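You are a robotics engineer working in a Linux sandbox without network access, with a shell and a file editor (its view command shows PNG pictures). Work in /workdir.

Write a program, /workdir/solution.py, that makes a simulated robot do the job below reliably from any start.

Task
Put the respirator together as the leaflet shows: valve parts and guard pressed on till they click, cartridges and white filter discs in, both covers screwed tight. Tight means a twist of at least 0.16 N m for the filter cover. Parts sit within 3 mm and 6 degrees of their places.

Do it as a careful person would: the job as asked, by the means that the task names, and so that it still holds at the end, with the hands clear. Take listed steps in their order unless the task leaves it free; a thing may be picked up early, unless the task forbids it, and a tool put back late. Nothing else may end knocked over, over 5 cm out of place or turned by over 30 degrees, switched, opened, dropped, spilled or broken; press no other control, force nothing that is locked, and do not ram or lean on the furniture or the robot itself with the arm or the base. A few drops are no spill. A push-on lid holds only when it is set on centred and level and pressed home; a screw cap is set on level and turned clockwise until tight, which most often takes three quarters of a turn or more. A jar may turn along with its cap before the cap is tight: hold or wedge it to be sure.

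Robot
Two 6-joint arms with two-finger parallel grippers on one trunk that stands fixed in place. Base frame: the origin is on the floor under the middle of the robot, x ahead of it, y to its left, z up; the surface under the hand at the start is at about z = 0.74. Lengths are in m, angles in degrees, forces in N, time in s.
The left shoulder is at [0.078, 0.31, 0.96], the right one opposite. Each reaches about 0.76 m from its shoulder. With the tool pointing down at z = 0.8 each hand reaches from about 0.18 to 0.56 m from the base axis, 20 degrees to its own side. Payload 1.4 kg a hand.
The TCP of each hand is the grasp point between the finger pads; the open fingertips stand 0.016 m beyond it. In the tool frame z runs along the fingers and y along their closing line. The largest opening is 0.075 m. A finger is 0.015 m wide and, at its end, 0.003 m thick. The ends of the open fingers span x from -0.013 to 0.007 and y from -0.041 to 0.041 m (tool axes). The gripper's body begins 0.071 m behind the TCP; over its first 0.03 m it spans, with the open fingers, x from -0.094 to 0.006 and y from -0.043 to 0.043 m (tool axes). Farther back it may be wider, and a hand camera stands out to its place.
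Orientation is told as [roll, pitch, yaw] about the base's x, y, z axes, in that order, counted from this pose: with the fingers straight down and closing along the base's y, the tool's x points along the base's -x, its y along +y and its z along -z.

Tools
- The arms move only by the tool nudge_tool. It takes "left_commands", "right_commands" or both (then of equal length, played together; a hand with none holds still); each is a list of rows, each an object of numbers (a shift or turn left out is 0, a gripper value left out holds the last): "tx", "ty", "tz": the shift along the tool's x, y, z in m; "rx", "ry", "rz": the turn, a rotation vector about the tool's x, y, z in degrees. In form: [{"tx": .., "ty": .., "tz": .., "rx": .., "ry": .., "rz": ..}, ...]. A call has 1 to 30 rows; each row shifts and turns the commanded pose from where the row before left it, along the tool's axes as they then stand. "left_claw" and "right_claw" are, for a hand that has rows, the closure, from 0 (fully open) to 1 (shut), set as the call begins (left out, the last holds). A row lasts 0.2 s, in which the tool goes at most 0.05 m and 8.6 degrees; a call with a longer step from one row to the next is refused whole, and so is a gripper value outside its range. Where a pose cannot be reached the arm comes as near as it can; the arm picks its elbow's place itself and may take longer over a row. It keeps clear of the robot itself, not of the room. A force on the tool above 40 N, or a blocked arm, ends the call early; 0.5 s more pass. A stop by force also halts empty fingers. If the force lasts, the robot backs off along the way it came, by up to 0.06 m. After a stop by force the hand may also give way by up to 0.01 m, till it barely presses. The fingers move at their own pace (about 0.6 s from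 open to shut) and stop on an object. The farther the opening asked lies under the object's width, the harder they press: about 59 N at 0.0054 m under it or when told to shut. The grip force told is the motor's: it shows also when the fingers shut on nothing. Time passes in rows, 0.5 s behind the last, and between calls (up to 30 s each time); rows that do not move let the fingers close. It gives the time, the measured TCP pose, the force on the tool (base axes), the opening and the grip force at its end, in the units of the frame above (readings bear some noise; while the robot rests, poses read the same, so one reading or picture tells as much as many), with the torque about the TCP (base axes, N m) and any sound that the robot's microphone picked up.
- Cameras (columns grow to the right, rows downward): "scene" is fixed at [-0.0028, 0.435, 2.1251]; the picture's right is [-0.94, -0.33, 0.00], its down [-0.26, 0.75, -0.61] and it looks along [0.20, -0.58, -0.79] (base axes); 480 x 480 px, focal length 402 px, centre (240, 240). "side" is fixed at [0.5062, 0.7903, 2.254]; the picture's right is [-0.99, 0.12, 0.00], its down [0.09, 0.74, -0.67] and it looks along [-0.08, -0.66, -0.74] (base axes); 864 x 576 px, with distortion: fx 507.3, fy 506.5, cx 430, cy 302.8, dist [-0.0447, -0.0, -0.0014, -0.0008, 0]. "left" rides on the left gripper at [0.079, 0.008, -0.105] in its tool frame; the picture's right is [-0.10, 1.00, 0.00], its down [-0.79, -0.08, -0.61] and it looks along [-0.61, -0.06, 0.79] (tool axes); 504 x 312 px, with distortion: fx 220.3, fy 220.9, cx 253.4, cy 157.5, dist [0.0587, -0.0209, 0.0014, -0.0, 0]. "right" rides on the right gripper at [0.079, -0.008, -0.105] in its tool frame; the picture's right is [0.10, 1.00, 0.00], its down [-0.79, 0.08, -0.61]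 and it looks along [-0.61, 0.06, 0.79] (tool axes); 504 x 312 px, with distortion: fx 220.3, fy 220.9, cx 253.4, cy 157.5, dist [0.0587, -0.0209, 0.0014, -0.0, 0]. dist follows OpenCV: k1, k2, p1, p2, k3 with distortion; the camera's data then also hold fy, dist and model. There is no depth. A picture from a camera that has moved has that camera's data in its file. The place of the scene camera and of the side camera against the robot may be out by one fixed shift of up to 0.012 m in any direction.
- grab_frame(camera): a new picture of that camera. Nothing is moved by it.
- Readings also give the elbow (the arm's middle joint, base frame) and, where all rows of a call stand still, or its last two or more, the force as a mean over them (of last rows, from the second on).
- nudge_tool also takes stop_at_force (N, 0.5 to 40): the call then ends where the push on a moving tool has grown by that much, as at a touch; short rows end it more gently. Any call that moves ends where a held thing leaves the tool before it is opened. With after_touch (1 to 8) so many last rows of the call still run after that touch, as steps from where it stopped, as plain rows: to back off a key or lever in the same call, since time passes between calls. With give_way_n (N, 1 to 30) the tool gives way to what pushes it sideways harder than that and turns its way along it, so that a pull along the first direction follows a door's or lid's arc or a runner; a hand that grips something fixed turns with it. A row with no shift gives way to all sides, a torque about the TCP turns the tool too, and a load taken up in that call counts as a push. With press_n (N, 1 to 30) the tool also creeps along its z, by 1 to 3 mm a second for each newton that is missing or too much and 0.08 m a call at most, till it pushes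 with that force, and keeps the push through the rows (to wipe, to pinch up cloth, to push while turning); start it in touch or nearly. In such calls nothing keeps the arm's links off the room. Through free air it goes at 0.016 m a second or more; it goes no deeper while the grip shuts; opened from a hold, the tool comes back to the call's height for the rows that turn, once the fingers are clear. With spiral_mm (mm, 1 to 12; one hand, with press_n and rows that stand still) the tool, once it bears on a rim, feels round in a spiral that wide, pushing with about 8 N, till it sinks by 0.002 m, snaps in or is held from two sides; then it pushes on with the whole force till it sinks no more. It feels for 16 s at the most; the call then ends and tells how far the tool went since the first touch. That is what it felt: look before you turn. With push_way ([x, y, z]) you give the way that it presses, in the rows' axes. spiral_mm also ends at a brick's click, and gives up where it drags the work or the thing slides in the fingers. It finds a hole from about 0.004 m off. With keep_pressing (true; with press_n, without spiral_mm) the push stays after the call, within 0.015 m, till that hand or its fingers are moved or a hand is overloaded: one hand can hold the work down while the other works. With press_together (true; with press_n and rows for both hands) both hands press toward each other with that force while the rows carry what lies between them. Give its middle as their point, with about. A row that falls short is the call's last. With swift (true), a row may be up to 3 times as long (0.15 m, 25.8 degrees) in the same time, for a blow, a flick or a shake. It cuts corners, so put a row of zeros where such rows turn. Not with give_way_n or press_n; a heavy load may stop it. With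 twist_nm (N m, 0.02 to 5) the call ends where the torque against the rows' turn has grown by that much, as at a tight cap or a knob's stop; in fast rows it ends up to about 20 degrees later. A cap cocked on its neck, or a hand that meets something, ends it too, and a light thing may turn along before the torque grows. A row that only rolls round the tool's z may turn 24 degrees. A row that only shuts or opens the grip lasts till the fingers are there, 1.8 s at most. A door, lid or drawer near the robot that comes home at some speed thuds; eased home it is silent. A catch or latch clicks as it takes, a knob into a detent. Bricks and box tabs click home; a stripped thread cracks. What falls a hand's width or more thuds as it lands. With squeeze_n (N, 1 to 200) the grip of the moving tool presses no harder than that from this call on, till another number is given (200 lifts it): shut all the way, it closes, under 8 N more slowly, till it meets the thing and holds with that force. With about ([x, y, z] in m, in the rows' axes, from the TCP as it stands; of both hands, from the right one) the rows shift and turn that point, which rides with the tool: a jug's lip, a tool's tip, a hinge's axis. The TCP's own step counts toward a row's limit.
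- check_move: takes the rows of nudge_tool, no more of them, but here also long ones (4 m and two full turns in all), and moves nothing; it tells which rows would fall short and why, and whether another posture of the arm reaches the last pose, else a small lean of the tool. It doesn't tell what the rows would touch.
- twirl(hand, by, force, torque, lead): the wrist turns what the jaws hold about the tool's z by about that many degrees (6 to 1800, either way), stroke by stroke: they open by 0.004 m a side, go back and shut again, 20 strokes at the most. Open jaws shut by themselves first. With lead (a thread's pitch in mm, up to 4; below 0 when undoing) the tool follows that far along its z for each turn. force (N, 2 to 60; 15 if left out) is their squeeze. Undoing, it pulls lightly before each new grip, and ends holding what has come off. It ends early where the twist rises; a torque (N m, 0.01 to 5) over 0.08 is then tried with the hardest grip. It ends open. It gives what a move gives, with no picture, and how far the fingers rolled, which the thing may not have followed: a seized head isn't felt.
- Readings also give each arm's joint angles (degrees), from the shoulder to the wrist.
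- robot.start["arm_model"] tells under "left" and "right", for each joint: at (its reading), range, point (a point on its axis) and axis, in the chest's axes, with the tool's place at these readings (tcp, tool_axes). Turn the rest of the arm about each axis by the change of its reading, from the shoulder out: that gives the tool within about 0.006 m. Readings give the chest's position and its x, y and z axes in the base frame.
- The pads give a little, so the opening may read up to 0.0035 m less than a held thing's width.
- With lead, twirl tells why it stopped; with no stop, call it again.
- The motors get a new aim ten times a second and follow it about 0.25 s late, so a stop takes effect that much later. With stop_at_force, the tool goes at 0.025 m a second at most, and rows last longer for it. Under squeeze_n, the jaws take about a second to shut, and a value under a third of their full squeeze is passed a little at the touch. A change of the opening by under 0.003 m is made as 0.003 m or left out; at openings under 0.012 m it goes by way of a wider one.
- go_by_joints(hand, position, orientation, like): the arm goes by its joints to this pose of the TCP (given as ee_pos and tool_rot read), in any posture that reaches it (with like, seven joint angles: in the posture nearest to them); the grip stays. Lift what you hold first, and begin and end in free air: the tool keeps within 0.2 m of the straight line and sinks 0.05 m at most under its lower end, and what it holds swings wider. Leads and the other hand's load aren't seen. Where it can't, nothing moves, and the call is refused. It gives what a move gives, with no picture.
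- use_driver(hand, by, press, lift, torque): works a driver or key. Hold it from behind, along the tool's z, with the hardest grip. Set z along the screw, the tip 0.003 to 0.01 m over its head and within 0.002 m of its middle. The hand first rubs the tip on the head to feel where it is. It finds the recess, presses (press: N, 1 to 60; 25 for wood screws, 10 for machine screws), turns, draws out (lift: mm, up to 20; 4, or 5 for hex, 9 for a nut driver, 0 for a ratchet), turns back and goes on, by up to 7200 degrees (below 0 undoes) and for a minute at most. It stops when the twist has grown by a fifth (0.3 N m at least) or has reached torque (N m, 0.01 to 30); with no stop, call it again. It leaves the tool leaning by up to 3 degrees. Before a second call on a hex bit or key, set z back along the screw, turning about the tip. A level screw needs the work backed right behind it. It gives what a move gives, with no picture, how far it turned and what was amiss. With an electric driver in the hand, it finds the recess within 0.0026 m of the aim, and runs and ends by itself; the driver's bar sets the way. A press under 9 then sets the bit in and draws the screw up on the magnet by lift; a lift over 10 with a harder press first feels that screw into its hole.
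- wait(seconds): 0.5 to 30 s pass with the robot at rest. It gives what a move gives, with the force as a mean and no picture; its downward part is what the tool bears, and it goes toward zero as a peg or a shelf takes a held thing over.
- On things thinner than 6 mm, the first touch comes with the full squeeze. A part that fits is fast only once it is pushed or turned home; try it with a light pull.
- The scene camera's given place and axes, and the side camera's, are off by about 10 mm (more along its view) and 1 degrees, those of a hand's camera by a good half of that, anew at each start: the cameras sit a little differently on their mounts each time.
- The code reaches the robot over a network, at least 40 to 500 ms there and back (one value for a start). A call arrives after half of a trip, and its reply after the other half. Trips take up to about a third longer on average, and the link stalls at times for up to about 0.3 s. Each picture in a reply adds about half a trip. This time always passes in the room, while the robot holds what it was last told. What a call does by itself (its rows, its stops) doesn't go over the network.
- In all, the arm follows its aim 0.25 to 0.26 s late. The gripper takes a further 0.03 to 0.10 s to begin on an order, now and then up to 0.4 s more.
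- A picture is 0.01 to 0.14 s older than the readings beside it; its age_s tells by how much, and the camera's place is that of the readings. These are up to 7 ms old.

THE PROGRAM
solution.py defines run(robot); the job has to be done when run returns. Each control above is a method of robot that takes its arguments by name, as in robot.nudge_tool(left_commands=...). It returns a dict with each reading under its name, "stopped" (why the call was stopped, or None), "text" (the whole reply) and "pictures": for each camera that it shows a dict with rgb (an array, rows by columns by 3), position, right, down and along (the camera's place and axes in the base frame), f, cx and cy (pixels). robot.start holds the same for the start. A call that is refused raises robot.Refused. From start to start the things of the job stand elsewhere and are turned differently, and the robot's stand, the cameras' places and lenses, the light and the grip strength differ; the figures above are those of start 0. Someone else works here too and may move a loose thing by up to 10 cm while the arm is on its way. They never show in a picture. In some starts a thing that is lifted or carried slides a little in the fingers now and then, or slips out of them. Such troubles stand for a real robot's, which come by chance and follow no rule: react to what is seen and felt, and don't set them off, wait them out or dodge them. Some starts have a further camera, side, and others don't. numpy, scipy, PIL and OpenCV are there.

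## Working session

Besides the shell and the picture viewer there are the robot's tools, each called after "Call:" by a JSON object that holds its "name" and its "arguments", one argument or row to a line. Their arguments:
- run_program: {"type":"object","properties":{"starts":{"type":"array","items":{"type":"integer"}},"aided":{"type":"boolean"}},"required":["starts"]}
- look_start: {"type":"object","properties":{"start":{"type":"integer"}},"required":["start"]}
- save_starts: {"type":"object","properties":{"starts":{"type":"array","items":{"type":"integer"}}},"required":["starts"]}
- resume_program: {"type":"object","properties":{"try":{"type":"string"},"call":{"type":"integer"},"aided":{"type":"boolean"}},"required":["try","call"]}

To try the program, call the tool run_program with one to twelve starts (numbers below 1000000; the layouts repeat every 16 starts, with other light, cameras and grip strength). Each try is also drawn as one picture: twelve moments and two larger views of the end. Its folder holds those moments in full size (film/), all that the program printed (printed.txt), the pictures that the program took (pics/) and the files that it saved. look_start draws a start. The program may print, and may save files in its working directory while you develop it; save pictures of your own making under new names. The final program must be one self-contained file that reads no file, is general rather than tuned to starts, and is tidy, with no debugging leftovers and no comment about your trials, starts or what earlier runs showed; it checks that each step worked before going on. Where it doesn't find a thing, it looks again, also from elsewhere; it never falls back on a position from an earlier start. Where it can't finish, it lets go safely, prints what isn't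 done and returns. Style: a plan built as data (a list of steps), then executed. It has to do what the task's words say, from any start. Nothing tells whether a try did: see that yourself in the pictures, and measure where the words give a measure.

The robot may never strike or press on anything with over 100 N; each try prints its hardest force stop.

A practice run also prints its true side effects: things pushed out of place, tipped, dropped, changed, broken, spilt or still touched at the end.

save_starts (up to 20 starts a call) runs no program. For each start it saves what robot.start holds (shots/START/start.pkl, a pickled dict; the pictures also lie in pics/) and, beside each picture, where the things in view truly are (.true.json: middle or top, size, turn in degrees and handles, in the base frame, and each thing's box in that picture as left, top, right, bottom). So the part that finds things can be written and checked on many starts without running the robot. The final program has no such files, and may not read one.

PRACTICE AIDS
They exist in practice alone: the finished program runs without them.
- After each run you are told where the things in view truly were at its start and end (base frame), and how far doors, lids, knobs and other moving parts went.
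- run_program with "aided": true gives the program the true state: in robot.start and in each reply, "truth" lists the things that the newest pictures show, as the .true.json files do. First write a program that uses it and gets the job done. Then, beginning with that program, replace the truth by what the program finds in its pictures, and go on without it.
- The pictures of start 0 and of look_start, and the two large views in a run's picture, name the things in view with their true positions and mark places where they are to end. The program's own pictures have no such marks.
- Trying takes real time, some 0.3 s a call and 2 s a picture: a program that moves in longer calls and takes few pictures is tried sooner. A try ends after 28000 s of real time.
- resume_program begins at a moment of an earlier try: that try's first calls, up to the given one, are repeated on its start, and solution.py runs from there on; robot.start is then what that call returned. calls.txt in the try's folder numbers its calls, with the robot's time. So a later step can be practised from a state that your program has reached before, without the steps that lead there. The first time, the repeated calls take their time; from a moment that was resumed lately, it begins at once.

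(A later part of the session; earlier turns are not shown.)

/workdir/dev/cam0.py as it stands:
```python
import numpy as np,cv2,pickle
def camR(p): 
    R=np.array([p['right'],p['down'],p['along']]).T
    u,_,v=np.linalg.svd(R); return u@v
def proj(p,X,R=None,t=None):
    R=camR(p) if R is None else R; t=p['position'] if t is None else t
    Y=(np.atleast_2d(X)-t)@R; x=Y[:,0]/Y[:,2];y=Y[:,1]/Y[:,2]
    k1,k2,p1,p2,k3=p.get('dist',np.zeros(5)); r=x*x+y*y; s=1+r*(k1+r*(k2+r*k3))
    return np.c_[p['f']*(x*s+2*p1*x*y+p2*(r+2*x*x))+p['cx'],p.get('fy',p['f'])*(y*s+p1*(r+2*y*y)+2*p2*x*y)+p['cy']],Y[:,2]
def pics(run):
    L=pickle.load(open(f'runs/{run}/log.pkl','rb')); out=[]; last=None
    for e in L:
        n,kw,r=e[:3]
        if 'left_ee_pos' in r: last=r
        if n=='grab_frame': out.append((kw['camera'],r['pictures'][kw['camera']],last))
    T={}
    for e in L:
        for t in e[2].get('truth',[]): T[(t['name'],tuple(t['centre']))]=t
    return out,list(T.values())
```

```bash
cd /workdir; cat src/c_filter.py src/d_sight.py
```

```text
# ---------------------------------------------------------------- what is known, and how well

JOINT_PLAY = np.array([0.15, 0, 0, 0, 0.08, 0.06]) * DEG
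JOINT_DOUBT = np.array([1.5, 3, 3, 3, 1.5, 4]) * DEG


def doubt(shift_mm, turn_deg):
    """Six standard deviations; each argument is one number or three."""
    return np.r_[np.ones(3) * shift_mm * MM, np.ones(3) * turn_deg * DEG]


DRIFT = doubt(1.2, 0.2)


def camera_mount(hand):
    s = -SIDE[hand]
    axes = np.array([[0.098 * s, 0.995, 0], [-0.787, 0.077 * s, -0.612], [-0.609, 0.060 * s, 0.791]])
    return Pose([0.079, -0.008 * s, -0.105], Rotation.from_matrix(axes.T).as_matrix())


def carried(jacobian, offset):
    """The Jacobian of a frame that rides at this offset on another."""
    return np.vstack([jacobian[:3] - skew(offset) @ jacobian[3:], jacobian[3:]])


def turned(R, jacobian):
    return np.vstack([R @ jacobian[:3], R @ jacobian[3:]])


class Frame:
    """Something whose pose against its parent (None: the base) is estimated."""

    def __init__(self, belief, pose, sigmas, parent=None):
        self.belief, self.local, self.parent = belief, pose, parent
        self.slot = belief.enrol(self, sigmas)

    def correct(self, step):
        self.local = self.local.nudged(step)

    @property
    def pose(self):
        return self.parent.pose @ self.local if self.parent else self.local

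    def locate(self):
        """Its pose in the base frame, and how that changes with the filter's state."""
        base, jacobian = self.parent.locate() if self.parent else (Pose(), self.belief.blank())
        pose = base @ self.local
        jacobian = carried(jacobian, pose.t - base.t)
        jacobian[:, self.slot] += turned(base.R, np.eye(6))
        return pose, jacobian

    def against(self, frame):
        """The same in another frame's axes."""
        pose, jacobian = self.locate()
        if frame is None:
            return pose, jacobian
        base, other = frame.locate()
        return base.inv() @ pose, turned(base.R.T, jacobian - carried(other, pose.t - base.t))

    def spread(self, frame=None):
        jacobian = self.against(frame)[1]
        return jacobian @ self.belief.cov @ jacobian.T

    def hand_to(self, parent):
        """From now on it rides on another parent."""
        self.local, jacobian = self.against(parent)
        self.parent = parent
        change = np.eye(len(self.belief.cov))
        change[self.slot] = jacobian
        self.belief.cov = change @ self.belief.cov @ change.T

    def loosen(self, sigmas):
        """It may have moved by about this much along its parent's axes."""
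        self.belief.cov[self.slot, self.slot] += np.diag(sigmas ** 2)

    def restart(self, pose, sigmas, parent=None):
        self.local, self.parent = pose, parent
        self.belief.cov[self.slot, :] = self.belief.cov[:, self.slot] = 0
        self.loosen(sigmas)


class Tool(Frame):
    """Where a hand truly is: its joints' readings, their offsets, their play and a slow drift."""

    def __init__(self, belief, hand, q):
        self.belief, self.hand, self.parent = belief, hand, None
        self.slot = belief.enrol(self, np.r_[JOINT_DOUBT, DRIFT])
        self.q, self.play, self.error = q, np.zeros(6), np.zeros(12)
        self.opening = 0.075
        self.camera = Frame(belief, camera_mount(hand), doubt(5, 0.6), self)

    def correct(self, step):
        self.error = self.error + step

    @property
    def pose(self):
        return forward(self.hand, self.q + self.error[:6] - self.play)[0].nudged(self.error[6:])

    def locate(self):
        pose, by_joint, _ = forward(self.hand, self.q + self.error[:6] - self.play)
        jacobian = self.belief.blank()
        jacobian[:, self.slot] = np.hstack([by_joint, np.eye(6)])
        return pose.nudged(self.error[6:]), jacobian

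    def loosen(self, sigmas):
        self.belief.cov[self.slot, self.slot] += np.diag(np.r_[np.zeros(6), sigmas ** 2])

    def moved_to(self, q):
        kept = np.exp(-norm(q - self.q) / 0.8)
        self.play = np.clip(self.play + q - self.q, -JOINT_PLAY, JOINT_PLAY)
        self.q = q
        drift = slice(self.slot.start + 6, self.slot.stop)
        self.error[6:] *= kept
        self.belief.cov[drift, :] *= kept
        self.belief.cov[:, drift] *= kept
        self.loosen(DRIFT * np.sqrt(1 - kept ** 2))

    def joints_for(self, pose):
        """What the joints read when the hand is truly at this pose, and the stretch left."""
        q, stretch = inverse(self.hand, pose.nudged(-self.error[6:]))
        return q - self.error[:6] + self.play, stretch


class Part(Frame):
    """A part of the respirator; its frame lies in the middle of its foot."""

    def __init__(self, belief, kind, pose, sigmas):
        super().__init__(belief, pose, sigmas)
        self.kind = kind
        belief.parts.append(self)

    @property
    def middle(self):
        return self.pose(UP * HEIGHT[self.kind] / 2)


class Belief:
    """An extended Kalman filter over all frames."""

    def __init__(self):
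        self.cov = np.zeros((0, 0))
        self.frames, self.parts = [], []

    def blank(self):
        return np.zeros((6, len(self.cov)))

    def enrol(self, frame, sigmas):
        slot = slice(len(self.cov), len(self.cov) + len(sigmas))
        self.cov = np.pad(self.cov, (0, len(sigmas)))
        self.cov[slot, slot] = np.diag(sigmas ** 2)
        self.frames.append(frame)
        return slot

    def observe(self, thing, frame, pose, rows, values=0.0):
        """Takes in that rows @ (the step from 'pose' to the thing's pose in the frame) = values, give or take 1."""
        total = np.zeros(len(self.cov))
        for _ in range(2):
            now, jacobian = thing.against(frame)
            H = rows @ jacobian
            gain = np.linalg.solve(H @ self.cov @ H.T + np.eye(len(H)), H @ self.cov).T
            step = gain @ (values - rows @ pose.step_to(now) + H @ total) - total
            for each in self.frames:
                each.correct(step[each.slot])
            total += step
        rest = np.eye(len(self.cov)) - gain @ H
        self.cov = rest @ self.cov @ rest.T + gain @ gain.T

# ---------------------------------------------------------------- measuring in pictures

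def sample(image, pixels, how=cv2.INTER_LINEAR):
    return cv2.remap(image, pixels.astype(np.float32), None, how, borderMode=cv2.BORDER_REPLICATE)


class View:
    """One picture of a hand camera."""

    def __init__(self, tool, picture, tools):
        self.tool, self.camera, self.belief = tool, tool.camera, tool.belief
        self.rgb = picture["rgb"].astype(np.float32)
        self.size = np.array(self.rgb.shape[1::-1])
        self.focal = np.array([picture["f"], picture.get("fy", picture["f"])])
        self.centre = np.array([picture["cx"], picture["cy"]]) - 0.5
        self.dist = np.array(picture.get("dist", np.zeros(5)), float)
        self.tools = tools
        self.blind = np.zeros(self.rgb.shape[:2], np.uint8)

    def project(self, points):
        """Pixels of points given in the camera's frame."""
        x, y = np.moveaxis(points[..., :2] / np.maximum(points[..., 2:], 0.004), -1, 0)
        k1, k2, p1, p2, k3 = self.dist
        r = np.minimum(x * x + y * y, 2.2)
        scale = 1 + r * (k1 + r * (k2 + r * k3)) + np.clip(2 * (p1 * y + p2 * x), -0.02, 0.02)
        return np.stack([x * scale + p2 * r, y * scale + p1 * r], -1) * self.focal + self.centre

    def rays(self, pixels):
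        """Directions in the camera's frame."""
        rays = np.c_[(pixels - self.centre) / self.focal, np.ones(len(pixels))]
        for _ in range(4):
            rays[:, :2] += (pixels - self.project(rays)) / self.focal
        return rays

    def flow(self, pose, points):
        """Pixels of a thing's points, and how they move with a step of its pose in the camera's frame."""
        pixels = self.project(pose(points))
        moves = [self.project(pose.nudged(step * 1e-5)(points)) - pixels for step in np.eye(6)]
        return pixels, np.stack(moves, -1) * 1e5

    def mask_hands(self):
        """Blinds the picture where a hand or the other arm is in the way."""
        self.blind[:] = 0
        to_camera = self.camera.pose.inv()
        for tool in self.tools:
            lumps = [tool.pose(lump) for lump in hand_hulls(tool.hand, tool.opening)]
            if tool is not self.tool:
                joints = forward(tool.hand, tool.q + tool.error[:6])[2]
                cube = box((-35,) * 3, (35,) * 3)
                lumps.append(tool.pose(box((-10, -30, -150), (100, 30, -85))))
                lumps += [np.vstack([joints[i] + cube, joints[j] + cube]) for i, j in ((1, 2), (2, 3), (3, 5))]
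            for lump in map(to_camera, lumps):
                shares = np.linspace(0, 0.5, 4)[:, None, None, None]
                points = (lump[:, None] * shares + lump * (1 - shares)).reshape(-1, 3)
                points = points[points[:, 2] > 0.008]
                if len(points) > 2:
                    cv2.fillConvexPoly(self.blind, cv2.convexHull(self.project(points).round().astype(np.int32)), 1)
        self.blind[[0, -1]] = self.blind[:, [0, -1]] = 1
        self.blind = cv2.dilate(self.blind, np.ones((7, 7), np.uint8))

    def open_at(self, pixels):
        return sample(self.blind, pixels.reshape(len(pixels), -1, 2), cv2.INTER_NEAREST).reshape(pixels.shape[:-1]) == 0

    def cast(self, rays, own=None, own_pose=None):
        """For rays in the camera's frame: how far they go, what stuff they meet and whether it is the own part's."""
        far, stuff, mine = np.full(len(rays), np.inf), np.full(len(rays), ELSE), np.zeros(len(rays), bool)
        units = rays / np.linalg.norm(rays, axis=1, keepdims=True)
        to_camera = self.camera.pose.inv()
        for part in self.belief.parts:
            pose = own_pose if part is own else to_camera @ part.pose
            middle = pose(UP * HEIGHT[part.kind] / 2)
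            near = np.flatnonzero(middle @ middle - (units @ middle) ** 2 < RADIUS[part.kind] ** 2 * 1.2
                                  + HEIGHT[part.kind] ** 2 / 4)
            for lathe in SHAPES[part.kind] if len(near) else ():
                t, met = lathe.hit(pose.inv().t, rays[near] @ pose.R)
                first = t < far[near]
                far[near[first]], stuff[near[first]], mine[near[first]] = t[first], met[first], part is own
        return far, stuff, mine

    def normals(self, pose, points, tangents):
        along = self.project(pose(points + 1e-5 * tangents)) - self.project(pose(points))
        return along[:, ::-1] * [1, -1] / np.maximum(np.linalg.norm(along, axis=1, keepdims=True), 1e-12)

    def outline(self, part, pose):
        """The borders of a part that should show at this pose in the camera's frame: their points,
        their normals in the picture, pointing away from the telling stuff, and that stuff."""
        spacing = 3 * norm(pose.t) / self.focal[0]
        points, tangents = map(np.vstack, zip(*[lathe.outline(pose.inv().t, spacing) for lathe in SHAPES[part.kind]]))
        pixels, normals = self.project(pose(points)), self.normals(pose, points, tangents)
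        inside = (pose(points)[:, 2] > 0.02) & (np.abs(pixels - self.centre) < self.size / 2 + 20).all(1)
        points, pixels, normals = points[inside], pixels[inside], normals[inside]
        if not len(points):
            return points, normals, np.zeros(0, int)
        rays = np.vstack([pose(points), self.rays(pixels - 0.3 * normals), self.rays(pixels + 0.3 * normals)])
        far, stuff, mine = (each.reshape(3, -1) for each in self.cast(rays, part, pose))
        behind = stuff[1] < stuff[2]
        shown = (far[0] > 0.992) & (stuff[1] != stuff[2]) & (mine[1] | mine[2])
        return points[shown], np.where(behind[:, None], normals, -normals)[shown], stuff[1:].min(0)[shown]

    def snap(self, pose, spread, points, normals, stuffs):
        """The step, among those that the spread allows, which lays an outline best onto the picture."""
        some = slice(None, None, 1 + len(points) // 90)
        points, normals, stuffs = points[some], normals[some], stuffs[some]
        pixels, flow = self.flow(pose, points)
        root = np.linalg.cholesky(spread + 1e-12 * np.eye(6))
        _, sizes, modes = np.linalg.svd((flow @ root).reshape(-1, 6) / np.sqrt(len(points)), full_matrices=False)
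        steps = root @ modes[:3].T / sizes[:3]
        best, reach = np.zeros(3), np.minimum(3.5 * sizes[:3], 45)
        while reach.max() > 1.6:
            pitch = 1.0
            while np.prod(2 * (reach // pitch) + 1) > 2500:
                pitch *= 1.2
            grid = np.meshgrid(*[np.arange(-(r // pitch), r // pitch + 1) * pitch for r in reach])
            tries = best + np.stack(grid, -1).reshape(-1, 3)
            places = pixels + np.einsum("nij,hj->hni", flow @ steps, tries)
            soft = cv2.GaussianBlur(self.rgb, (0, 0), 0.6 * pitch)
            aside = normals * max(1.2, 0.8 * pitch)
            fall = ((sample(soft, places - aside) - sample(soft, places + aside)) * CONTRAST[stuffs]).sum(-1)
            score = (np.tanh(fall / 20) * self.open_at(places)).mean(1) - 0.004 * ((tries / sizes[:3]) ** 2).sum(1)
            best, reach = tries[score.argmax()], np.minimum(reach, 1.5 * pitch)
        return steps @ best

    def borders(self, pixels, normals, stuffs, reach):
        """How far along each normal the nearest fitting border lies, and how strong it is."""
        offsets = np.arange(-reach - 1.5, reach + 1.6, 0.25)
        places = pixels[:, None] + offsets[:, None] * normals[:, None]
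        profile = (sample(self.rgb, places, cv2.INTER_CUBIC) * CONTRAST[stuffs][:, None]).sum(-1)
        fall = -4 * gaussian_filter1d(profile, 2.5, axis=1, order=1, mode="nearest")[:, 5:-5]
        before, at, after = fall[:, :-2], fall[:, 1:-1], fall[:, 2:]
        offsets = offsets[6:-6]
        score = np.where((at > before) & (at >= after), at, 0) * np.exp(-0.5 * (offsets / reach) ** 2)
        pick = np.arange(len(score)), score.argmax(1)
        bend = np.minimum(before[pick] - 2 * at[pick] + after[pick], -1e-6)
        found = offsets[pick[1]] + np.clip(0.125 * (before[pick] - after[pick]) / bend, -0.2, 0.2)
        return found, np.where(score[pick] > 2, at[pick], 0)

    def fit(self, thing, outline, least=0.45):
        """Lays an outline onto the picture and tells the filter if enough of it is found.
        Returns the share found, or None where too little of it is in sight."""
        prior, spread = thing.against(self.camera)[0], thing.spread(self.camera)
        points, normals, stuffs = outline(prior)
        if len(points) < 10 or self.open_at(self.project(prior(points))).sum() < 10:
            return None
        step = self.snap(prior, spread, points, normals, stuffs)
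        points, normals, stuffs = outline(prior.nudged(step))
        if len(points) < 10:
            return None
        certainty = np.linalg.inv(spread + 1e-12 * np.eye(6))
        for reach in (3, 2.5, 1.75, 1.5):
            pose = prior.nudged(step)
            pixels, flow = self.flow(pose, points)
            offsets, strength = self.borders(pixels, normals, stuffs, reach)
            shown = self.open_at(pixels)
            # Besides the pose, each stuff may look a little too wide, and the whole a little shifted.
            slack = np.c_[(stuffs[:, None] == np.unique(stuffs)) * 0.35, normals * 0.2]
            rows = np.c_[np.einsum("ni,nij->nj", normals, flow), slack]
            weights = shown * np.clip(strength / 12, 0, 1) ** 2 / 0.45 ** 2 / (1 + (offsets / (0.35 * reach)) ** 2)
            A, b = rows.T * weights @ rows, rows.T * weights @ offsets
            through = A[:6, 6:] @ np.linalg.inv(A[6:, 6:] + np.eye(slack.shape[1]))
            A, b = A[:6, :6] - through @ A[6:, :6], b[:6] - through @ b[6:]
            step = step + np.linalg.solve(A + certainty, b - certainty @ step)
        if shown.sum() < max(10, 0.25 * len(shown)):
            return None
        share = np.mean(((strength > 2.5) & (np.abs(offsets) < 1.1))[shown])
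        if step @ certainty @ step > 45:
            return 0.0
        if share >= least:
            sizes, ways = np.linalg.eigh(A)
            sizes = np.sqrt(np.maximum(sizes, 1e-3))
            self.belief.observe(thing, self.camera, pose, (ways * sizes).T, ways.T @ b / sizes)
        return share

    def measure(self, part):
        return self.fit(part, lambda pose: self.outline(part, pose))

    def measure_fingers(self):
        """The empty, open fingers tell how the camera sits on its hand."""
        tool = self.tool
        stations = np.r_[np.linspace(0.05, 0.95, 14), 1.2, 1.5, 1.8, 2.5, np.linspace(3.08, 3.9, 8), np.linspace(4.1, 4.9, 12)]
        points, tangents = [], []
        for which, edges in enumerate(FINGER_EDGES):
            corners = finger_points(tool.hand, which, tool.opening, edges)
            along = np.diff(corners, axis=0)[stations.astype(int)]
            points.append(corners[stations.astype(int)] + along * (stations % 1)[:, None])
            tangents.append(along * (1 - 2 * which) * SIDE[tool.hand])
        points, tangents = np.vstack(points), np.vstack(tangents)
        black = np.full(len(points), list(STUFFS).index("k"))
        self.blind[:] = 0
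        share = self.fit(tool, lambda pose: (points, self.normals(pose, points, tangents), black), 0.6)
        self.mask_hands()
        return share
```

```bash
cd /workdir; cat src/f_move.py dev/hooks.py dev/build.py dev/t_ekf.py dev/mk.py
```

```text
# ---------------------------------------------------------------- moving

ROW_KEYS = ("tx", "ty", "tz", "rx", "ry", "rz")
JOINT_LAG = np.array([0.22, 0.7, 0.2, 0.38, 0.35, 0.28]) * DEG   # how far a joint trails its command
JOINT_SAG = np.array([0, 0.1, 0, 0.15, 0, 0]) * DEG
JOINT_STIFFNESS = np.array([80, 80, 80, 10, 10, 10.0])   # N m a radian
FULL_OPENING = 0.075


class Trouble(Exception):
    """A step did not work out."""


class Arm:
    """Drives one arm. Poses given to it are true ones; 'command' is in terms of the readings."""

    def __init__(self, cell, hand):
        self.cell, self.hand = cell, hand
        self.command = read_pose(cell.reply, hand)
        self.tool = Tool(cell.belief, hand, inverse(hand, self.command)[0])
        self.held = None

    def reading(self, name):
        return self.cell.reply[f"{self.hand}_{name}"]

    def send(self, commands=(), still=1, opening=None, pace=1.0, **options):
        """Runs the command through these poses; returns why the robot stopped, if it did."""
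        rows = []
        for goal in commands:
            move = self.command.step_to(goal)
            count = int(np.ceil(max(norm(move[:3]) / 0.04 / pace, norm(move[3:]) / (7.5 * DEG) / pace, 1)))
            for _ in range(count):
                row = np.r_[move[:3] @ self.command.R, move[3:] @ self.command.R / DEG] / count
                rows.append(dict(zip(ROW_KEYS, row.tolist())))
                self.command = self.command.nudged(move / count)
        rows += [{}] * still
        if opening is not None:
            options[self.hand + "_claw"] = float(np.clip(1 - opening / FULL_OPENING, 0, 1))
        for first in range(0, len(rows), 30):
            reply = self.cell.call("nudge_tool", **{self.hand + "_commands": rows[first:first + 30]}, **options)
            why = reply["stopped"] or next((key for key in reply if "out of reach" in key), None)
            if why or "press_n" in options:
                self.command = read_pose(reply, self.hand)
            if why:
                return why
        return None

    def aim(self, q, before):
        """The command under which the joints, coming from 'before', come to rest at q."""
        return forward(self.hand, q - JOINT_SAG + JOINT_LAG * np.clip((q - before) / (0.4 * DEG), -1, 1))[0]

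    def line(self, pose, **options):
        """Straight to a pose."""
        return self.send([self.aim(self.tool.joints_for(pose)[0], self.tool.q)], **options)

    def swing(self, pose, **options):
        """To a pose with all joints turning evenly."""
        start, goal = self.tool.q, self.tool.joints_for(pose)[0]
        count = int(np.abs(goal - start).max() / (6 * DEG)) + 1
        path = [forward(self.hand, start + (goal - start) * i / count)[0] for i in range(1, count)]
        return self.send(path + [self.aim(goal, start)], **options)

    def miss(self, pose, point):
        """By how much a point of the hand is off the place that it has at the given pose."""
        return pose(point) - self.tool.pose(point)

    def trim(self, pose, point, within=0.5 * MM, tries=8):
        """Brings a point of the hand to its place at the pose, over a short way.
        Only the shoulder and two wrist joints move, as they stick the least."""
        command, last = self.tool.q - JOINT_SAG, np.zeros(6)
        for _ in range(tries):
            miss = self.miss(pose, point)
            joints = [1, 3, 4] if abs(miss[2]) > 1.2 * MM else [3, 4]
            if len(joints) == 2 and norm(miss[:2]) < within:
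                break
            now, jacobian, _ = forward(self.hand, self.tool.q)
            turns = np.linalg.solve(carried(jacobian, now.R @ point)[:len(joints), joints], miss[:len(joints)])
            poised = command.copy()
            for j, turn in zip(joints, turns):
                if abs(turn) > 0.06 * DEG:
                    if np.sign(turn) != last[j]:
                        poised[j] = self.tool.q[j] - JOINT_SAG[j] + np.sign(turn) * JOINT_LAG[j] * 0.85
                    command[j], last[j] = poised[j] + turn, np.sign(turn)
            count = int(norm(miss) / (2.5 * MM)) + 1
            self.send([forward(self.hand, q)[0] for q in np.linspace(poised, command, count + 1)[1:]])
        return self.miss(pose, point)

    def pushing(self, q, point, force):
        """The command under which the arm, held up at q, pushes with this force at a point of the hand."""
        now, jacobian, _ = forward(self.hand, q + self.tool.error[:6])
        torques = force @ carried(jacobian, now.R @ point)[:3]
        return forward(self.hand, q - JOINT_SAG + torques / JOINT_STIFFNESS)[0]


class Cell:
    """The robot with its two arms and what it knows."""

    def __init__(self, robot):
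        self.robot, self.reply = robot, robot.start
        self.belief = Belief()
        self.arms = {hand: Arm(self, hand) for hand in HANDS}

    def call(self, name, **arguments):
        self.reply = getattr(self.robot, name)(**arguments)
        for hand, arm in self.arms.items():
            arm.tool.moved_to(inverse(hand, read_pose(self.reply, hand))[0])
            arm.tool.opening = arm.reading("gripper_width")
        return self.reply

    def view(self, arm):
        picture = self.robot.grab_frame(camera=arm.hand)["pictures"][arm.hand]
        view = View(arm.tool, picture, [each.tool for each in self.arms.values()])
        view.mask_hands()
        return view
import pickle,os
np.set_printoptions(precision=1,suppress=True,linewidth=220)
KIND={'respirator facepiece':'facepiece','valve seat':'seat','orange valve disc':'orange','valve guard':'guard','blue valve disc':'blue','filter cartridge':'cartridge','white filter disc':'white','filter cover':'cover'}
LOG=open('log.txt','w')
def note(*a): print(*a,file=LOG,flush=True)
class Spy:
    def __init__(s,robot): s.robot=robot; s.start=robot.start; s.Refused=robot.Refused; s.n=0; s.truth={}; s.seen=[]; s.log=[('start',{},robot.start)]; s.eat(robot.start)
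    def eat(s,r):
        if r.get('truth'): s.seen=r['truth']
    def __getattr__(s,name):
        f=getattr(s.robot,name)
        def g(**kw):
            r=f(**kw); s.n+=1; s.eat(r); s.log.append((name,kw,r))
            extra={k:v for k,v in r.items() if k not in('pictures','truth','text','taken','stops so far','time','chest position','chest axes') and not k.startswith(('left_','right_')) and 'joints allow' not in k and v is not None}
            if extra: note('   #%d'%s.n,name,extra)
            return r
        return g
    def save(s): pickle.dump(s.log,open('log.pkl','wb'))
def overlay(v,name,sc=2):
    im=cv2.resize(np.clip(255*(v.rgb/255)**0.75*(1-0.15*v.blind[...,None]),0,255).astype(np.uint8),None,fx=sc,fy=sc,interpolation=cv2.INTER_CUBIC)
    for p in v.belief.parts:
        pose=p.against(v.camera)[0]; X,n,s=v.outline(p,pose)
        if len(X):
            for u in v.project(pose(X)): cv2.circle(im,tuple(np.round((u+.5)*sc-.5).astype(int)),0,(255,0,0),-1)
    cv2.imwrite(name+'.jpg',im[::-1,::-1,::-1])
def truth_of(cell,part):
    c=[t for t in cell.robot.seen if KIND.get(t['name'])==part.kind]
    return min(c,key=lambda t:norm(t['centre']-part.middle)) if c else None
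import glob,sys
def source(upto='z',extra=()):
    return '\n'.join(open(f).read() for f in sorted(glob.glob('/workdir/src/?_*.py')) if f.split('/')[-1][0]<=upto)+''.join('\n'+open(f).read() for f in extra)
def load(upto='z'):
    import types; m=types.ModuleType('S'); sys.modules['S']=m; open('/tmp/S.py','w').write(source(upto)); exec(compile(source(upto),'/tmp/S.py','exec'),m.__dict__); return m
if __name__=='__main__':
    open('/workdir/solution.py','w').write(source(sys.argv[1] if len(sys.argv)>1 else 'z',sys.argv[2:]))
import sys,time; sys.path.insert(0,'dev')
import build; build.load('d'); from S import *
from cam0 import pics; from fing import runs
import pickle
np.set_printoptions(precision=1,suppress=True,linewidth=200)
KIND={'respirator facepiece':'facepiece','valve seat':'seat','orange valve disc':'orange','valve guard':'guard','blue valve disc':'blue','filter cartridge':'cartridge','white filter disc':'white','filter cover':'cover'}
def draw(v,sc=2):
    im=cv2.resize(np.clip(v.rgb*(1-0.3*v.blind[...,None]),0,255).astype(np.uint8),None,fx=sc,fy=sc,interpolation=cv2.INTER_CUBIC)
    for p in v.belief.parts:
        pose=p.against(v.camera)[0]; X,n,s=v.outline(p,pose)
        if len(X):
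            for u in v.project(pose(X)): cv2.circle(im,tuple(np.round((u+.5)*sc-.5).astype(int)),0,(255,0,0),-1)
    return im[::-1,::-1,::-1]
def go(s,show=False):
    P,T=pics(runs()[s]); B=Belief(); r=P[0][2]
    tools={h:Tool(B,h,inverse(h,read_pose(r,h))[0]) for h in HANDS}
    for t in T:
        if t['name'] in KIND:
            k=KIND[t['name']]; c=np.array(t['centre'])-[0,0,HEIGHT[k]/2]
            p=Part(B,k,Pose(c,rot(UP*t['yaw']*DEG)),doubt(3,(12,12,1)) if t['tilt'] else doubt((1,1,0.5),(0.3,0.3,1))); p.t=t; p.c=c; p.sh=[]
    ims=[]; V=[]
    for h,p,r in P:
        if h not in HANDS: continue
        for hh in HANDS: tools[hh].moved_to(inverse(hh,read_pose(r,hh))[0]); tools[hh].opening=r[hh+'_gripper_width']
        if tools[h].opening<0.07: continue
        v=View(tools[h],p,list(tools.values())); f=v.measure_fingers()
        out=[]
        for p in sorted(B.parts,key=lambda p:-RADIUS[p.kind]):
            sh=v.measure(p); out.append('%s %s'%(p.kind[:3],'--' if sh is None else '%2d'%min(99,100*sh))); p.sh.append(sh)
        v.pose=v.camera.pose; V.append(v)
        if show: print(h[0],'%.2f'%f,' '.join(out)); ims.append(draw(v))
    if show:
        for p in B.parts: print(p.kind,(p.pose.t-p.c)*1000,np.degrees(np.arccos(p.pose.R[2,2])).round(1),p.t['tilt'])
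        for i in range(0,len(ims),4): cv2.imwrite(f'dev/e{i//4}.png',np.vstack([np.hstack((ims+ims)[j:j+2]) for j in (i,i+2)]))
    F=pickle.load(open('dev/fing.pkl','rb'))[1]
    for h in HANDS:
        x=[x for ss,hh,x in F if ss==s and hh==h][0]; m=camera_mount(h).nudged(x)
        print(s,h,'tcp in cam',(tools[h].camera.local.inv().t-m.inv().t)*1000,'dq',np.degrees(tools[h].error[:6]))
    return B,V
if __name__=='__main__':
    t0=time.time(); go(int(sys.argv[1]),True); print(time.time()-t0)
import sys,pickle; sys.path.insert(0,'dev')
import t_ekf; from S import *
from cam0 import pics; from fing import runs
D=[]
for s in range(int(sys.argv[1]),16,2):
    B,V=t_ekf.go(s); T=pics(runs()[s])[1]
    D.append((s,T,[dict(hand=v.tool.hand,rgb=v.rgb.astype(np.uint8),f=v.focal[0],fy=v.focal[1],cx=v.centre[0]+.5,cy=v.centre[1]+.5,dist=v.dist,blind=v.blind,t=v.pose.t,R=v.pose.R) for v in V]))
    print(s,len(V),' '.join('%s:%d'%(p.kind[:3],100*np.median([x for x in p.sh if x is not None] or [0])) for p in B.parts))
pickle.dump(D,open('/tmp/D%s.pkl'%sys.argv[1],'wb'))
```

```bash
cd /workdir; cat dev/xlib.py dev/x2.py dev/x3.py dev/cam0.py dev/show.py; head -12 dev/fing.py
```

```text
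TIP=np.array([-1,0,10])*MM
def look(cell,arm,first=(),last=(),tag=None,skip=(),quiet=False):
    v=cell.view(arm); out=[]
    parts=[p for p in sorted(cell.belief.parts,key=lambda p:-RADIUS[p.kind]) if p not in first and p not in last and p not in skip]
    for p in list(first)+parts+list(last):
        sh=v.measure(p)
        if sh is not None: out.append('%s:%d'%(p.kind[:3],100*sh))
        t=truth_of(cell,p)
        if t and p.parent is None and norm(t['centre']-p.middle)>0.012:
            p.restart(Pose(np.array(t['centre'])-[0,0,HEIGHT[p.kind]/2],rot(UP*t['yaw']*DEG)),doubt(3,(12,12,1)) if t['tilt'] else doubt((2,2,0.5),(0.3,0.3,1))); out.append('RESEED %s'%v.measure(p)); cell.moved=True
    if tag or 'RESEED' in str(out): note('  look #%d'%cell.robot.n,tag or '',' '.join(out[-2:] if 'RESEED' not in str(out) else out))
    if tag: overlay(v,'v%03d_%s'%(cell.robot.n,tag))
    return v
def begin(robot):
    cell=Cell(Spy(robot)); B=cell.belief
    for h,a in cell.arms.items():
        if a.tool.pose.t[2]<0.89: a.send(still=4,opening=0.075); a.line(a.tool.pose.shifted(UP*0.05))
        a.command=read_pose(cell.reply,h); a.cell.call('go_by_joints',hand=h,position=a.reading('ee_pos'),orientation=a.reading('tool_rot'),like=a.reading('joint angles'))
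        a.swing(Pose([0.24,0.42*SIDE[h],0.98],tool_axes(0,0)),opening=0.075)
    T={}
    for c in ('scene',)+HANDS:
        for t in cell.robot.grab_frame(camera=c)['truth']: T[tuple(t['centre'])]=t
    for t in T.values():
        if t['name'] in KIND:
            k=KIND[t['name']]; c=np.array(t['centre'])-[0,0,HEIGHT[k]/2]
            Part(B,k,Pose(c,rot(UP*t['yaw']*DEG)),doubt(2,(7,7,5)) if t['tilt'] else doubt((1,1,0.5),(0.3,0.3,2)))
    for h,a in cell.arms.items():
        s=SIDE[h]
        for x,y,z,lean,yaw in ((.24,.2,.94,0,-15),(.3,.3,.94,0,15),(.4,.25,.93,5,-10),(.42,.1,.93,10,-25),(.3,.08,.94,0,-10)):
            a.swing(Pose([x,s*y,z],tool_axes(s*yaw*DEG,lean*DEG)))
            v=cell.view(a); v.measure_fingers()
            for p in sorted(B.parts,key=lambda p:-RADIUS[p.kind]): v.measure(p)
        a.swing(Pose([0.24,0.42*s,0.98],tool_axes(0,0)))
    return cell
def near(cell,kind,hand):
    return min((p for p in cell.belief.parts if p.kind==kind and p.parent is None and p.pose.t[2]<0.78),key=lambda p:norm(p.pose.t-arm_base(hand)))
def azimuth(arm,p): d=p-arm_base(arm.hand)-[0.06,0,0]; return np.arctan2(d[1],d[0])
def upright(pose): return Pose(pose.t,turn_onto(UP,pose.R[:,2]))
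def state(cell,arm,part,tag):
    t=truth_of(cell,part); f=[p for p in cell.belief.parts if p.kind=='facepiece'][0]; tf=truth_of(cell,f)
    rel=part.against(f)[0]; s='%s est %s tilt %.1f'%(tag,rel.t*1000,np.degrees(np.arccos(min(1,rel.R[2,2]))))
    if t and tf:
        d=rot(-UP*tf['yaw']*DEG)@(np.array(t['centre'])-tf['centre'])+[0,0,0.039-HEIGHT[part.kind]/2]
        s+=' | true %s t%s y%s face %s %d t%s'%(d*1000,t['tilt'],t['yaw'],np.array(tf['centre'])*1000,tf['yaw'],tf['tilt'])
    note('#%d'%cell.robot.n,s,'F',cell.reply.get(arm.hand+'_mean force',arm.reading('ft_force')),'w',arm.reading('gripper_width'),arm.reading('grip_force'))
def pick(cell,arm,part,lean,low,width,gap,squeeze=200,heading=None):
    lean*=DEG
    def goal(up=0):
        R=tool_axes(azimuth(arm,part.pose.t) if heading is None else heading*DEG,lean)
        depth=0.005*np.sin(lean)+0.015*np.cos(lean)-(R@TIP)@-UP
        return upright(part.pose)@Pose(UP*(low*MM+depth+up)-R@TIP,R)
    p=arm.tool.pose
    if p.t[2]<0.89: arm.line(Pose([*p.t[:2],0.9],p.R))
    g=goal(); arm.swing(Pose([*g.t[:2],0.9],g.R),opening=(width+2*gap)*MM); look(cell,arm,last=[part])
    top=HEIGHT[part.kind]-low*MM; way=part.pose.R[:,2]
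    cell.moved=False; arm.line(goal(top+0.02)); look(cell,arm,last=[part])
    if not cell.moved: arm.line(goal(top+0.004),pace=0.3); look(cell,arm,last=[part])
    if cell.moved: return pick(cell,arm,part,lean/DEG,low,width,gap,squeeze,heading)
    arm.trim(goal(top+0.003),TIP); arm.trim(goal(),TIP,0.001)
    look(cell,arm,last=[part],tag='pre_'+part.kind); note('  at',arm.miss(goal(),TIP)*1000)
    for sq in np.atleast_1d(squeeze).tolist(): arm.send(still=9,opening=0,squeeze_n=sq); state(cell,arm,part,'closed')
    assert arm.reading('gripper_width')>0.002
    part.hand_to(arm.tool); part.loosen(doubt((0.7,1.5,0.7),3 if part.kind=='seat' else 0.7)); arm.held=part
    look(cell,arm,last=[part])
    p=arm.tool.pose; arm.line(Pose([*p.t[:2],0.9],p.R)); part.loosen(doubt(0.4,0.3))
    look(cell,arm,last=[part],tag='held_'+part.kind); note('  in hand',part.local.t*1000,part.local.R[:,2]*57.3); state(cell,arm,part,'lifted')
def over(cell,arm,at,z,heading=None):
    """tool pose that puts the held part's foot at face-frame point at[:2], z (mm)"""
    f=[p for p in cell.belief.parts if p.kind=='facepiece'][0]; part=arm.held
    c=f.pose(np.r_[at[:2],z]*MM); axis=part.local.R[:,2]
    R=tool_axes(azimuth(arm,c) if heading is None else heading*DEG,np.arctan2(-axis[0],-axis[2])); R=turn_onto(R@axis,UP)@R
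    return Pose(c-R@part.local.t,R)
def bring(cell,arm,at,z,heading=None):
    part=arm.held; f=[p for p in cell.belief.parts if p.kind=='facepiece'][0]
    g=over(cell,arm,at,z,heading); arm.swing(Pose([*g.t[:2],0.91],g.R)); look(cell,arm,last=[part,f])
    arm.line(over(cell,arm,at,z+15,heading)); look(cell,arm,last=[part,f])
    arm.line(over(cell,arm,at,z,heading),pace=0.2); look(cell,arm,last=[part,f])
    for i in range(2):
        arm.trim(over(cell,arm,at,z,heading),part.local.t); look(cell,arm,last=[part,f],tag='over_'+part.kind if i else None)
    state(cell,arm,part,'over')
def lower(cell,arm,at,zs,heading=None):
    part=arm.held; f=[p for p in cell.belief.parts if p.kind=='facepiece'][0]
    for z in zs:
        m=arm.trim(over(cell,arm,at,z,heading),part.local.t,tries=3); f.loosen(doubt((1,1,0.2),(0.3,0.3,1))); part.loosen(doubt(0.4,0.3))
        look(cell,arm,last=[part,f],quiet=True); state(cell,arm,part,'to %g'%z)
        if m[2]<-0.003: break
def press(cell,arm,forces,tag=None):
    part=arm.held; f=[p for p in cell.belief.parts if p.kind=='facepiece'][0]; q=arm.tool.q; F0=0
    for F in forces:
        why=arm.send([arm.pushing(q,part.local.t,-UP*x) for x in np.linspace(F0,F,4)[1:]],still=3); F0=F; heard=cell.reply.get('heard')
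        f.loosen(doubt((1,1,0.2),(0.3,0.3,1))); part.loosen(doubt(0.4,0.3)); arm.tool.loosen(doubt(1,0.3))
        look(cell,arm,last=[part,f],tag=tag if F==forces[-1] else None,quiet=True); state(cell,arm,part,'press %g'%F)
        if why or heard: break
    arm.send([arm.pushing(arm.tool.q,part.local.t,-UP*x) for x in np.linspace(F0,0,4)[1:]],still=3)
def resync(cell,part):
    f=[p for p in cell.belief.parts if p.kind=='facepiece'][0]; t=truth_of(cell,part); tf=truth_of(cell,f)
    if t and tf:
        f.restart(Pose(np.array(tf['centre'])-[0,0,0.039],rot(UP*tf['yaw']*DEG)),doubt((1,1,0.3),(0.3,0.3,1)))
        d=rot(-UP*tf['yaw']*DEG)@(np.array(t['centre'])-tf['centre'])+[0,0,0.039-HEIGHT[part.kind]/2]
        part.restart(Pose(d,rot(UP*(t['yaw']-tf['yaw'])*DEG)),doubt(0.7,0.5),f)
def release(cell,arm,opening):
    part=arm.held; f=[p for p in cell.belief.parts if p.kind=='facepiece'][0]
    arm.send([forward(arm.hand,arm.tool.q)[0]],still=3); part.hand_to(f); part.loosen(doubt(2,3)); arm.held=None
    arm.send(still=4,opening=opening*MM); f.loosen(doubt((1,1,0.2),(0.3,0.3,1))); look(cell,arm,last=[f,part]); state(cell,arm,part,'opened')
    p=arm.tool.pose; arm.line(Pose([*p.t[:2],0.9],p.R),pace=0.4); cell.view(arm); resync(cell,part); look(cell,arm,last=[f,part],tag='done_'+part.kind); state(cell,arm,part,'left')

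def park(arm): arm.swing(Pose([0.24,0.42*SIDE[arm.hand],0.98],tool_axes(0,0)))
def face(cell): return [p for p in cell.belief.parts if p.kind=='facepiece'][0]
def true_rel(cell,part):
    t=truth_of(cell,part); tf=truth_of(cell,face(cell))
    return (rot(-UP*tf['yaw']*DEG)@(np.array(t['centre'])-tf['centre'])+[0,0,0.039-HEIGHT[part.kind]/2])*1000
def quick(robot):
    """begin without the survey's park moves for resumed runs"""
    return begin(robot)
def mounted(cell,kind,at):
    c=face(cell).pose(at*MM); return min((p for p in cell.belief.parts if p.kind==kind),key=lambda p:norm((p.pose.t-c)[:2]))
def rep(cell,arm,tag):
    R=cell.robot; r0=cell.reply; T=R.seen; h=arm.hand; o=OTHER[h]
    f=[t for t in T if 'facep' in t['name']][0]; c=min([t for t in T if 'cover' in t['name']],key=lambda t:norm(np.array(t['centre'])-arm.tool.pose.t))
    lag=np.degrees(inverse(h,arm.command)[0]-arm.tool.q)
    note('#%d'%R.n,tag,'face',np.array(f['centre'])*1000,f['yaw'],'t',f['tilt'],'z',round(c['centre'][2]*1000-748-16.5,1),'rel',(c['yaw']-f['yaw']+180)%360-180,'| yaw',r0[h+'_tool_rot'][2],'Tz',r0[h+'_torque'][2],'F',r0.get(h+'_mean force',r0[h+'_ft_force']),'Fo',r0[o+'_ft_force'],'To',r0[o+'_torque'],'lag',lag,(r0['stopped'] or '')[:30],r0.get('heard') or '')
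def fork(cell,arm,at,other,lean=50):
    f=face(cell)
    def goal(back):
        c=f.pose(np.r_[at[:2],64]*MM); d=f.pose(other*MM)-c; R=tool_axes(np.arctan2(d[1],d[0]),lean*DEG)
        return Pose(c-R@(TIP-[0,0,0.004])-R[:,2]*back,R)
    arm.swing(goal(0.07).shifted(UP*0.04),opening=0.075); look(cell,arm,last=[f]); arm.line(goal(0.05)); look(cell,arm,last=[f]); arm.line(goal(0),pace=0.2); look(cell,arm,last=[f],tag='fork'); note('fork miss',arm.miss(goal(0),TIP)*1000)
def on_cover(cell,arm,at,heading,lean,z):
    c=face(cell).pose(np.r_[at[:2],z]*MM); R=tool_axes(azimuth(arm,c)+heading*DEG,lean*DEG); return Pose(c-R@TIP,R)
def arc(cell,arm,h0,h1,centre,lean,push,step=5,**kw):
    az=azimuth(arm,centre); cmds=[]; q0=arm.tool.q; lag=np.zeros(6)
    n=int(np.ceil(abs(h1-h0)/step))
    for h in np.linspace(h0,h1,n+1)[1:]:
        R=tool_axes(az+h*DEG,lean*DEG); q=arm.tool.joints_for(Pose(centre-R@TIP,R))[0]
        lag=np.clip(lag+(q-q0)*2,-JOINT_LAG,JOINT_LAG); q0=q
        cmds.append(arm.pushing(q+lag,TIP,-UP*push))
    return arm.send(cmds,still=3,**kw)
def run(robot):
    cell=begin(robot); a=cell.arms['right']; b=cell.arms['left']; f=face(cell); at=CUP_AT[0]
    try:
        p=mounted(cell,'cover',at)
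        for x in cell.belief.parts:
            if x is not f and x.pose.t[2]>0.79: x.hand_to(f)
        fork(cell,b,CUP_AT[1],CUP_AT[0],55); A=10; Z=-80
        a.swing(on_cover(cell,a,at,A,5,150)); look(cell,a,last=[f,p]); a.line(on_cover(cell,a,at,A,5,120)); look(cell,a,last=[f,p]); a.trim(on_cover(cell,a,at,A,5,116),TIP)
        for k in range(7):
            a.trim(on_cover(cell,a,at,A,5,95),TIP,0.001,tries=4); a.send(still=5,opening=0,squeeze_n=30); f.loosen(doubt((1,1,.2),(.3,.3,2))); p.loosen(doubt((0,0,1),0)); look(cell,a,last=[f,p]); rep(cell,a,'closed')
            c=a.tool.pose(TIP); done=False
            for h in range(A,Z,-10):
                why=arc(cell,a,h,h-10,c,5,4); cell.view(a); rep(cell,a,'turn')
                if why or cell.reply.get('heard') or abs(a.reading('torque')[2])>1.5: done=True; break
            if done: break
            a.send([forward(a.hand,a.tool.q)[0]],still=2); a.send(still=3,opening=0.075); f.loosen(doubt((3,3,.2),(.3,.3,5))); look(cell,a,last=[f,p],tag='open'); rep(cell,a,'open')
            arc(cell,a,Z,A,f.pose(np.r_[at[:2],95]*MM),5,0,step=7); f.loosen(doubt((1,1,.2),(.3,.3,2))); look(cell,a,last=[f,p]); rep(cell,a,'back')
    finally: cell.robot.save()
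def run(robot):
    cell=begin(robot); a=cell.arms['right']; b=cell.arms['left']; out=[]
    try:
        b.swing(Pose([0.36,0.14,1.0],tool_axes(-85*DEG,35*DEG)))
        for op in (0.075,0.012):
            for h,lean in ((90,0),(0,0),(-70,0),(90,75)):
                a.swing(Pose([0.38,-0.12 if lean==0 else -0.06,0.88],tool_axes(h*DEG,lean*DEG if lean==0 else 50*DEG)),opening=op,still=4); v=cell.view(b)
                out.append((v.rgb.astype(np.uint8),v.focal,v.centre,v.dist,(v.camera.pose.inv()@a.tool.pose).t,(v.camera.pose.inv()@a.tool.pose).R,a.tool.opening))
        pickle.dump(out,open('hand.pkl','wb')); park(a); park(b)
        res=[]
        for x in (0.16,0.20,0.24,0.28,0.32):
          for y in (0,-0.1,-0.2,-0.3,-0.4,-0.48):
            row=''
            for h,lean in ((0,0),(0,15),(70,5),(-70,5)):
                c=np.array([x,y,0.765]); g=Pose(c,tool_axes(azimuth(a,c)+h*DEG,lean*DEG)); rows=[]; cur=a.command
                for goal in (g.shifted(UP*0.13),g):
                    m=cur.step_to(goal); rows.append(dict(zip(ROW_KEYS,np.r_[m[:3]@cur.R,m[3:]@cur.R/DEG].tolist()))); cur=goal
                t=cell.robot.robot.check_move(right_commands=rows)['text']; res.append((x,y,h,lean,t))
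        pickle.dump(res,open('body.pkl','wb'))
    finally: cell.robot.save()
import numpy as np,cv2,pickle
def camR(p): 
    R=np.array([p['right'],p['down'],p['along']]).T
    u,_,v=np.linalg.svd(R); return u@v
def proj(p,X,R=None,t=None):
    R=camR(p) if R is None else R; t=p['position'] if t is None else t
    Y=(np.atleast_2d(X)-t)@R; x=Y[:,0]/Y[:,2];y=Y[:,1]/Y[:,2]
    k1,k2,p1,p2,k3=p.get('dist',np.zeros(5)); r=x*x+y*y; s=1+r*(k1+r*(k2+r*k3))
    return np.c_[p['f']*(x*s+2*p1*x*y+p2*(r+2*x*x))+p['cx'],p.get('fy',p['f'])*(y*s+p1*(r+2*y*y)+2*p2*x*y)+p['cy']],Y[:,2]
def pics(run):
    L=pickle.load(open(f'runs/{run}/log.pkl','rb')); out=[]; last=None
    for e in L:
        n,kw,r=e[:3]
        if 'left_ee_pos' in r: last=r
        if n=='grab_frame': out.append((kw['camera'],r['pictures'][kw['camera']],last))
    T={}
    for e in L:
        for t in e[2].get('truth',[]): T[(t['name'],tuple(t['centre']))]=t
    return out,list(T.values())
import sys,cv2,pickle,glob,numpy as np
# usage: show.py run cols scale x,y,w,h(upright coords) idx...
run,cols,sc,box=sys.argv[1],int(sys.argv[2]),float(sys.argv[3]),list(map(int,sys.argv[4].split(',')))
L=pickle.load(open(glob.glob(f'/workdir/runs/{run}*/log.pkl')[0],'rb')); ims=[]
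for a in sys.argv[5:]:
    b=box
    if ':' in a: a,bb=a.split(':'); b=list(map(int,bb.split(',')))+box[2:]
    i=int(a)
    while L[i][0]!='grab_frame': i+=1
    p=list(L[i][2]['pictures'].values())[0]['rgb']
    if not isinstance(p,np.ndarray): p=cv2.imdecode(np.frombuffer(p,np.uint8),1)
    im=p[::-1,::-1,::-1][b[1]:b[1]+b[3],b[0]:b[0]+b[2]]
    im=cv2.resize((255*(im/255.)**0.75).astype(np.uint8),None,fx=sc,fy=sc,interpolation=cv2.INTER_CUBIC); cv2.putText(im,str(i),(4,14),0,0.5,(0,0,255),1); ims.append(im)
while len(ims)%cols: ims.append(np.zeros_like(ims[0]))
cv2.imwrite('/workdir/dev/a.png',np.vstack([np.hstack(ims[i:i+cols]) for i in range(0,len(ims),cols)]))
import sys; sys.path.insert(0,'dev')
from cam0 import *; from kin import *; from lib0 import rpy2R
import glob
from scipy.optimize import least_squares
np.set_printoptions(precision=2,suppress=True,linewidth=200)
def runs(): return ['%s_start%d'%('009' if s<12 else '010',s) for s in range(16)]
def mount(h):
    s=1 if h=='right' else -1
    R=np.array([[0.098*s,0.995,0],[-0.787,0.077*s,-0.612],[-0.609,0.060*s,0.791]]).T
    u,_,v=np.linalg.svd(R); return u@v,np.array([.079,-.008*s,-.105])
if __name__=='__main__':
    from ba import rays
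```

View /workdir/start0/pics/000_side.png

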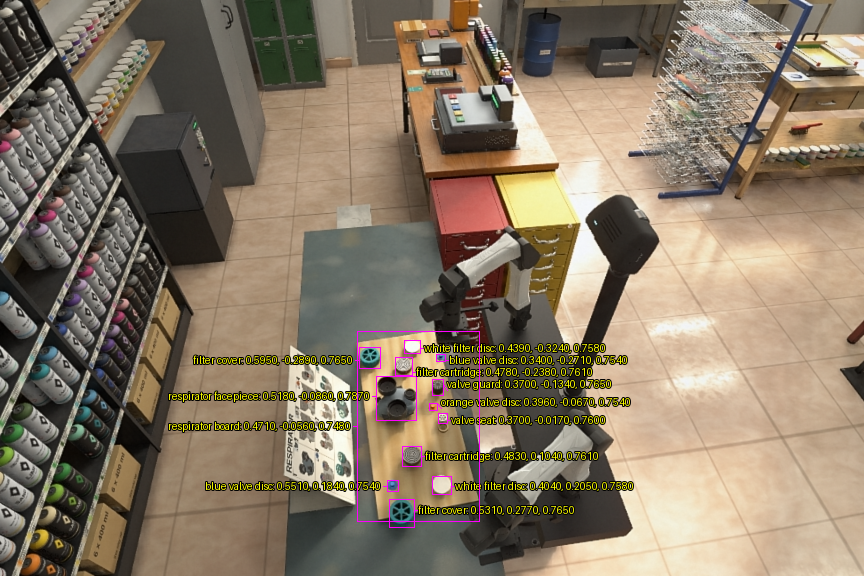

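```bash
cd /workdir; export OMP_NUM_THREADS=1; python3 dev/t_ekf.py 1 | cut -c1-170 | head -40
```

```text
r 0.84 fac 45 cov 34 cov  8 car 16 car 16 whi 20 whi 18 gua 48 blu -- blu 22 sea 53 ora  0
r 0.91 fac 17 cov -- cov  0 car -- car -- whi -- whi 11 gua 62 blu -- blu -- sea -- ora --
r 0.64 fac 18 cov 19 cov  6 car -- car -- whi -- whi -- gua -- blu -- blu -- sea 36 ora --
r 0.84 fac 31 cov -- cov  4 car -- car -- whi -- whi -- gua -- blu -- blu -- sea -- ora --
r 0.74 fac  4 cov -- cov -- car -- car -- whi -- whi -- gua -- blu 28 blu -- sea -- ora --
r 0.89 fac -- cov  0 cov -- car -- car -- whi -- whi -- gua -- blu -- blu -- sea -- ora --
r 1.00 fac  4 cov  0 cov -- car -- car -- whi -- whi -- gua -- blu 18 blu -- sea -- ora --
r 0.91 fac 24 cov  4 cov -- car -- car -- whi  2 whi -- gua -- blu 46 blu -- sea -- ora --
r 0.87 fac 26 cov  4 cov 15 car -- car -- whi  5 whi -- gua  0 blu 17 blu -- sea 25 ora --
r 0.97 fac 16 cov  0 cov -- car 11 car -- whi 10 whi -- gua 25 blu 33 blu -- sea 28 ora  0
r 0.89 fac 28 cov  1 cov 10 car 12 car -- whi 13 whi 10 gua 36 blu -- blu -- sea 36 ora  0
l 0.99 fac 87 cov 97 cov -- car 33 car -- whi 99 whi -- gua -- blu -- blu -- sea 97 ora --
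l 0.92 fac -- cov 99 cov -- car -- car -- whi 97 whi -- gua -- blu 76 blu -- sea -- ora --
l 0.97 fac 91 cov 99 cov 85 car -- car -- whi 99 whi -- gua -- blu -- blu -- sea -- ora --
l 0.95 fac -- cov 97 cov -- car -- car -- whi -- whi -- gua -- blu -- blu -- sea -- ora --
l 0.96 fac -- cov 97 cov -- car -- car -- whi -- whi -- gua -- blu 99 blu -- sea -- ora --
l 0.83 fac 85 cov -- cov 57 car -- car -- whi -- whi -- gua -- blu 99 blu -- sea -- ora --
l 0.89 fac 78 cov 83 cov -- car -- car -- whi -- whi -- gua -- blu 99 blu -- sea -- ora --
l 0.86 fac 82 cov 92 cov -- car 46 car 40 whi 99 whi 83 gua 99 blu 99 blu -- sea 83 ora 99
l 0.80 fac 86 cov 99 cov 47 car 47 car -- whi 99 whi -- gua 99 blu -- blu -- sea 97 ora 99
l 1.00 fac -- cov -- cov -- car 63 car 84 whi 99 whi 99 gua 96 blu 99 blu -- sea -- ora 99
l 1.00 fac 88 cov 98 cov -- car 38 car -- whi 99 whi -- gua -- blu -- blu -- sea 99 ora --
facepiece [-0.   1.1 -0.6] 0.3 0
cartridge [-2.  -2.9 -3.1] 8.1 14
white [-2.4  0.1  0.5] 0.7 0
cartridge [ 3.  -1.  -1.7] 11.8 13
white [ 0.9 -1.5  1.1] 0.3 0
seat [-1.7  1.5  1.1] 3.9 5
orange [-0.3  1.1 -0.4] 0.1 0
guard [-0.3  1.1 -0.2] 0.1 0
blue [-2.3  0.6 -3.8] 17.9 24
cover [-3.2 -1.9 -1.5] 11.3 11
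blue [0. 0. 0.] 0.0 29
cover [-0.6  1.7  3.3] 28.0 11
1 left tcp in cam [-0.   0.5 -0.4] dq [ 0.2  1.3 -0.4  1.2  1.4 -2.1]
1 right tcp in cam [ 0.1  0.3 -0.1] dq [  2.4  -6.    3.5 -11.   -0.3  -1.5]
3.37668776512146
```

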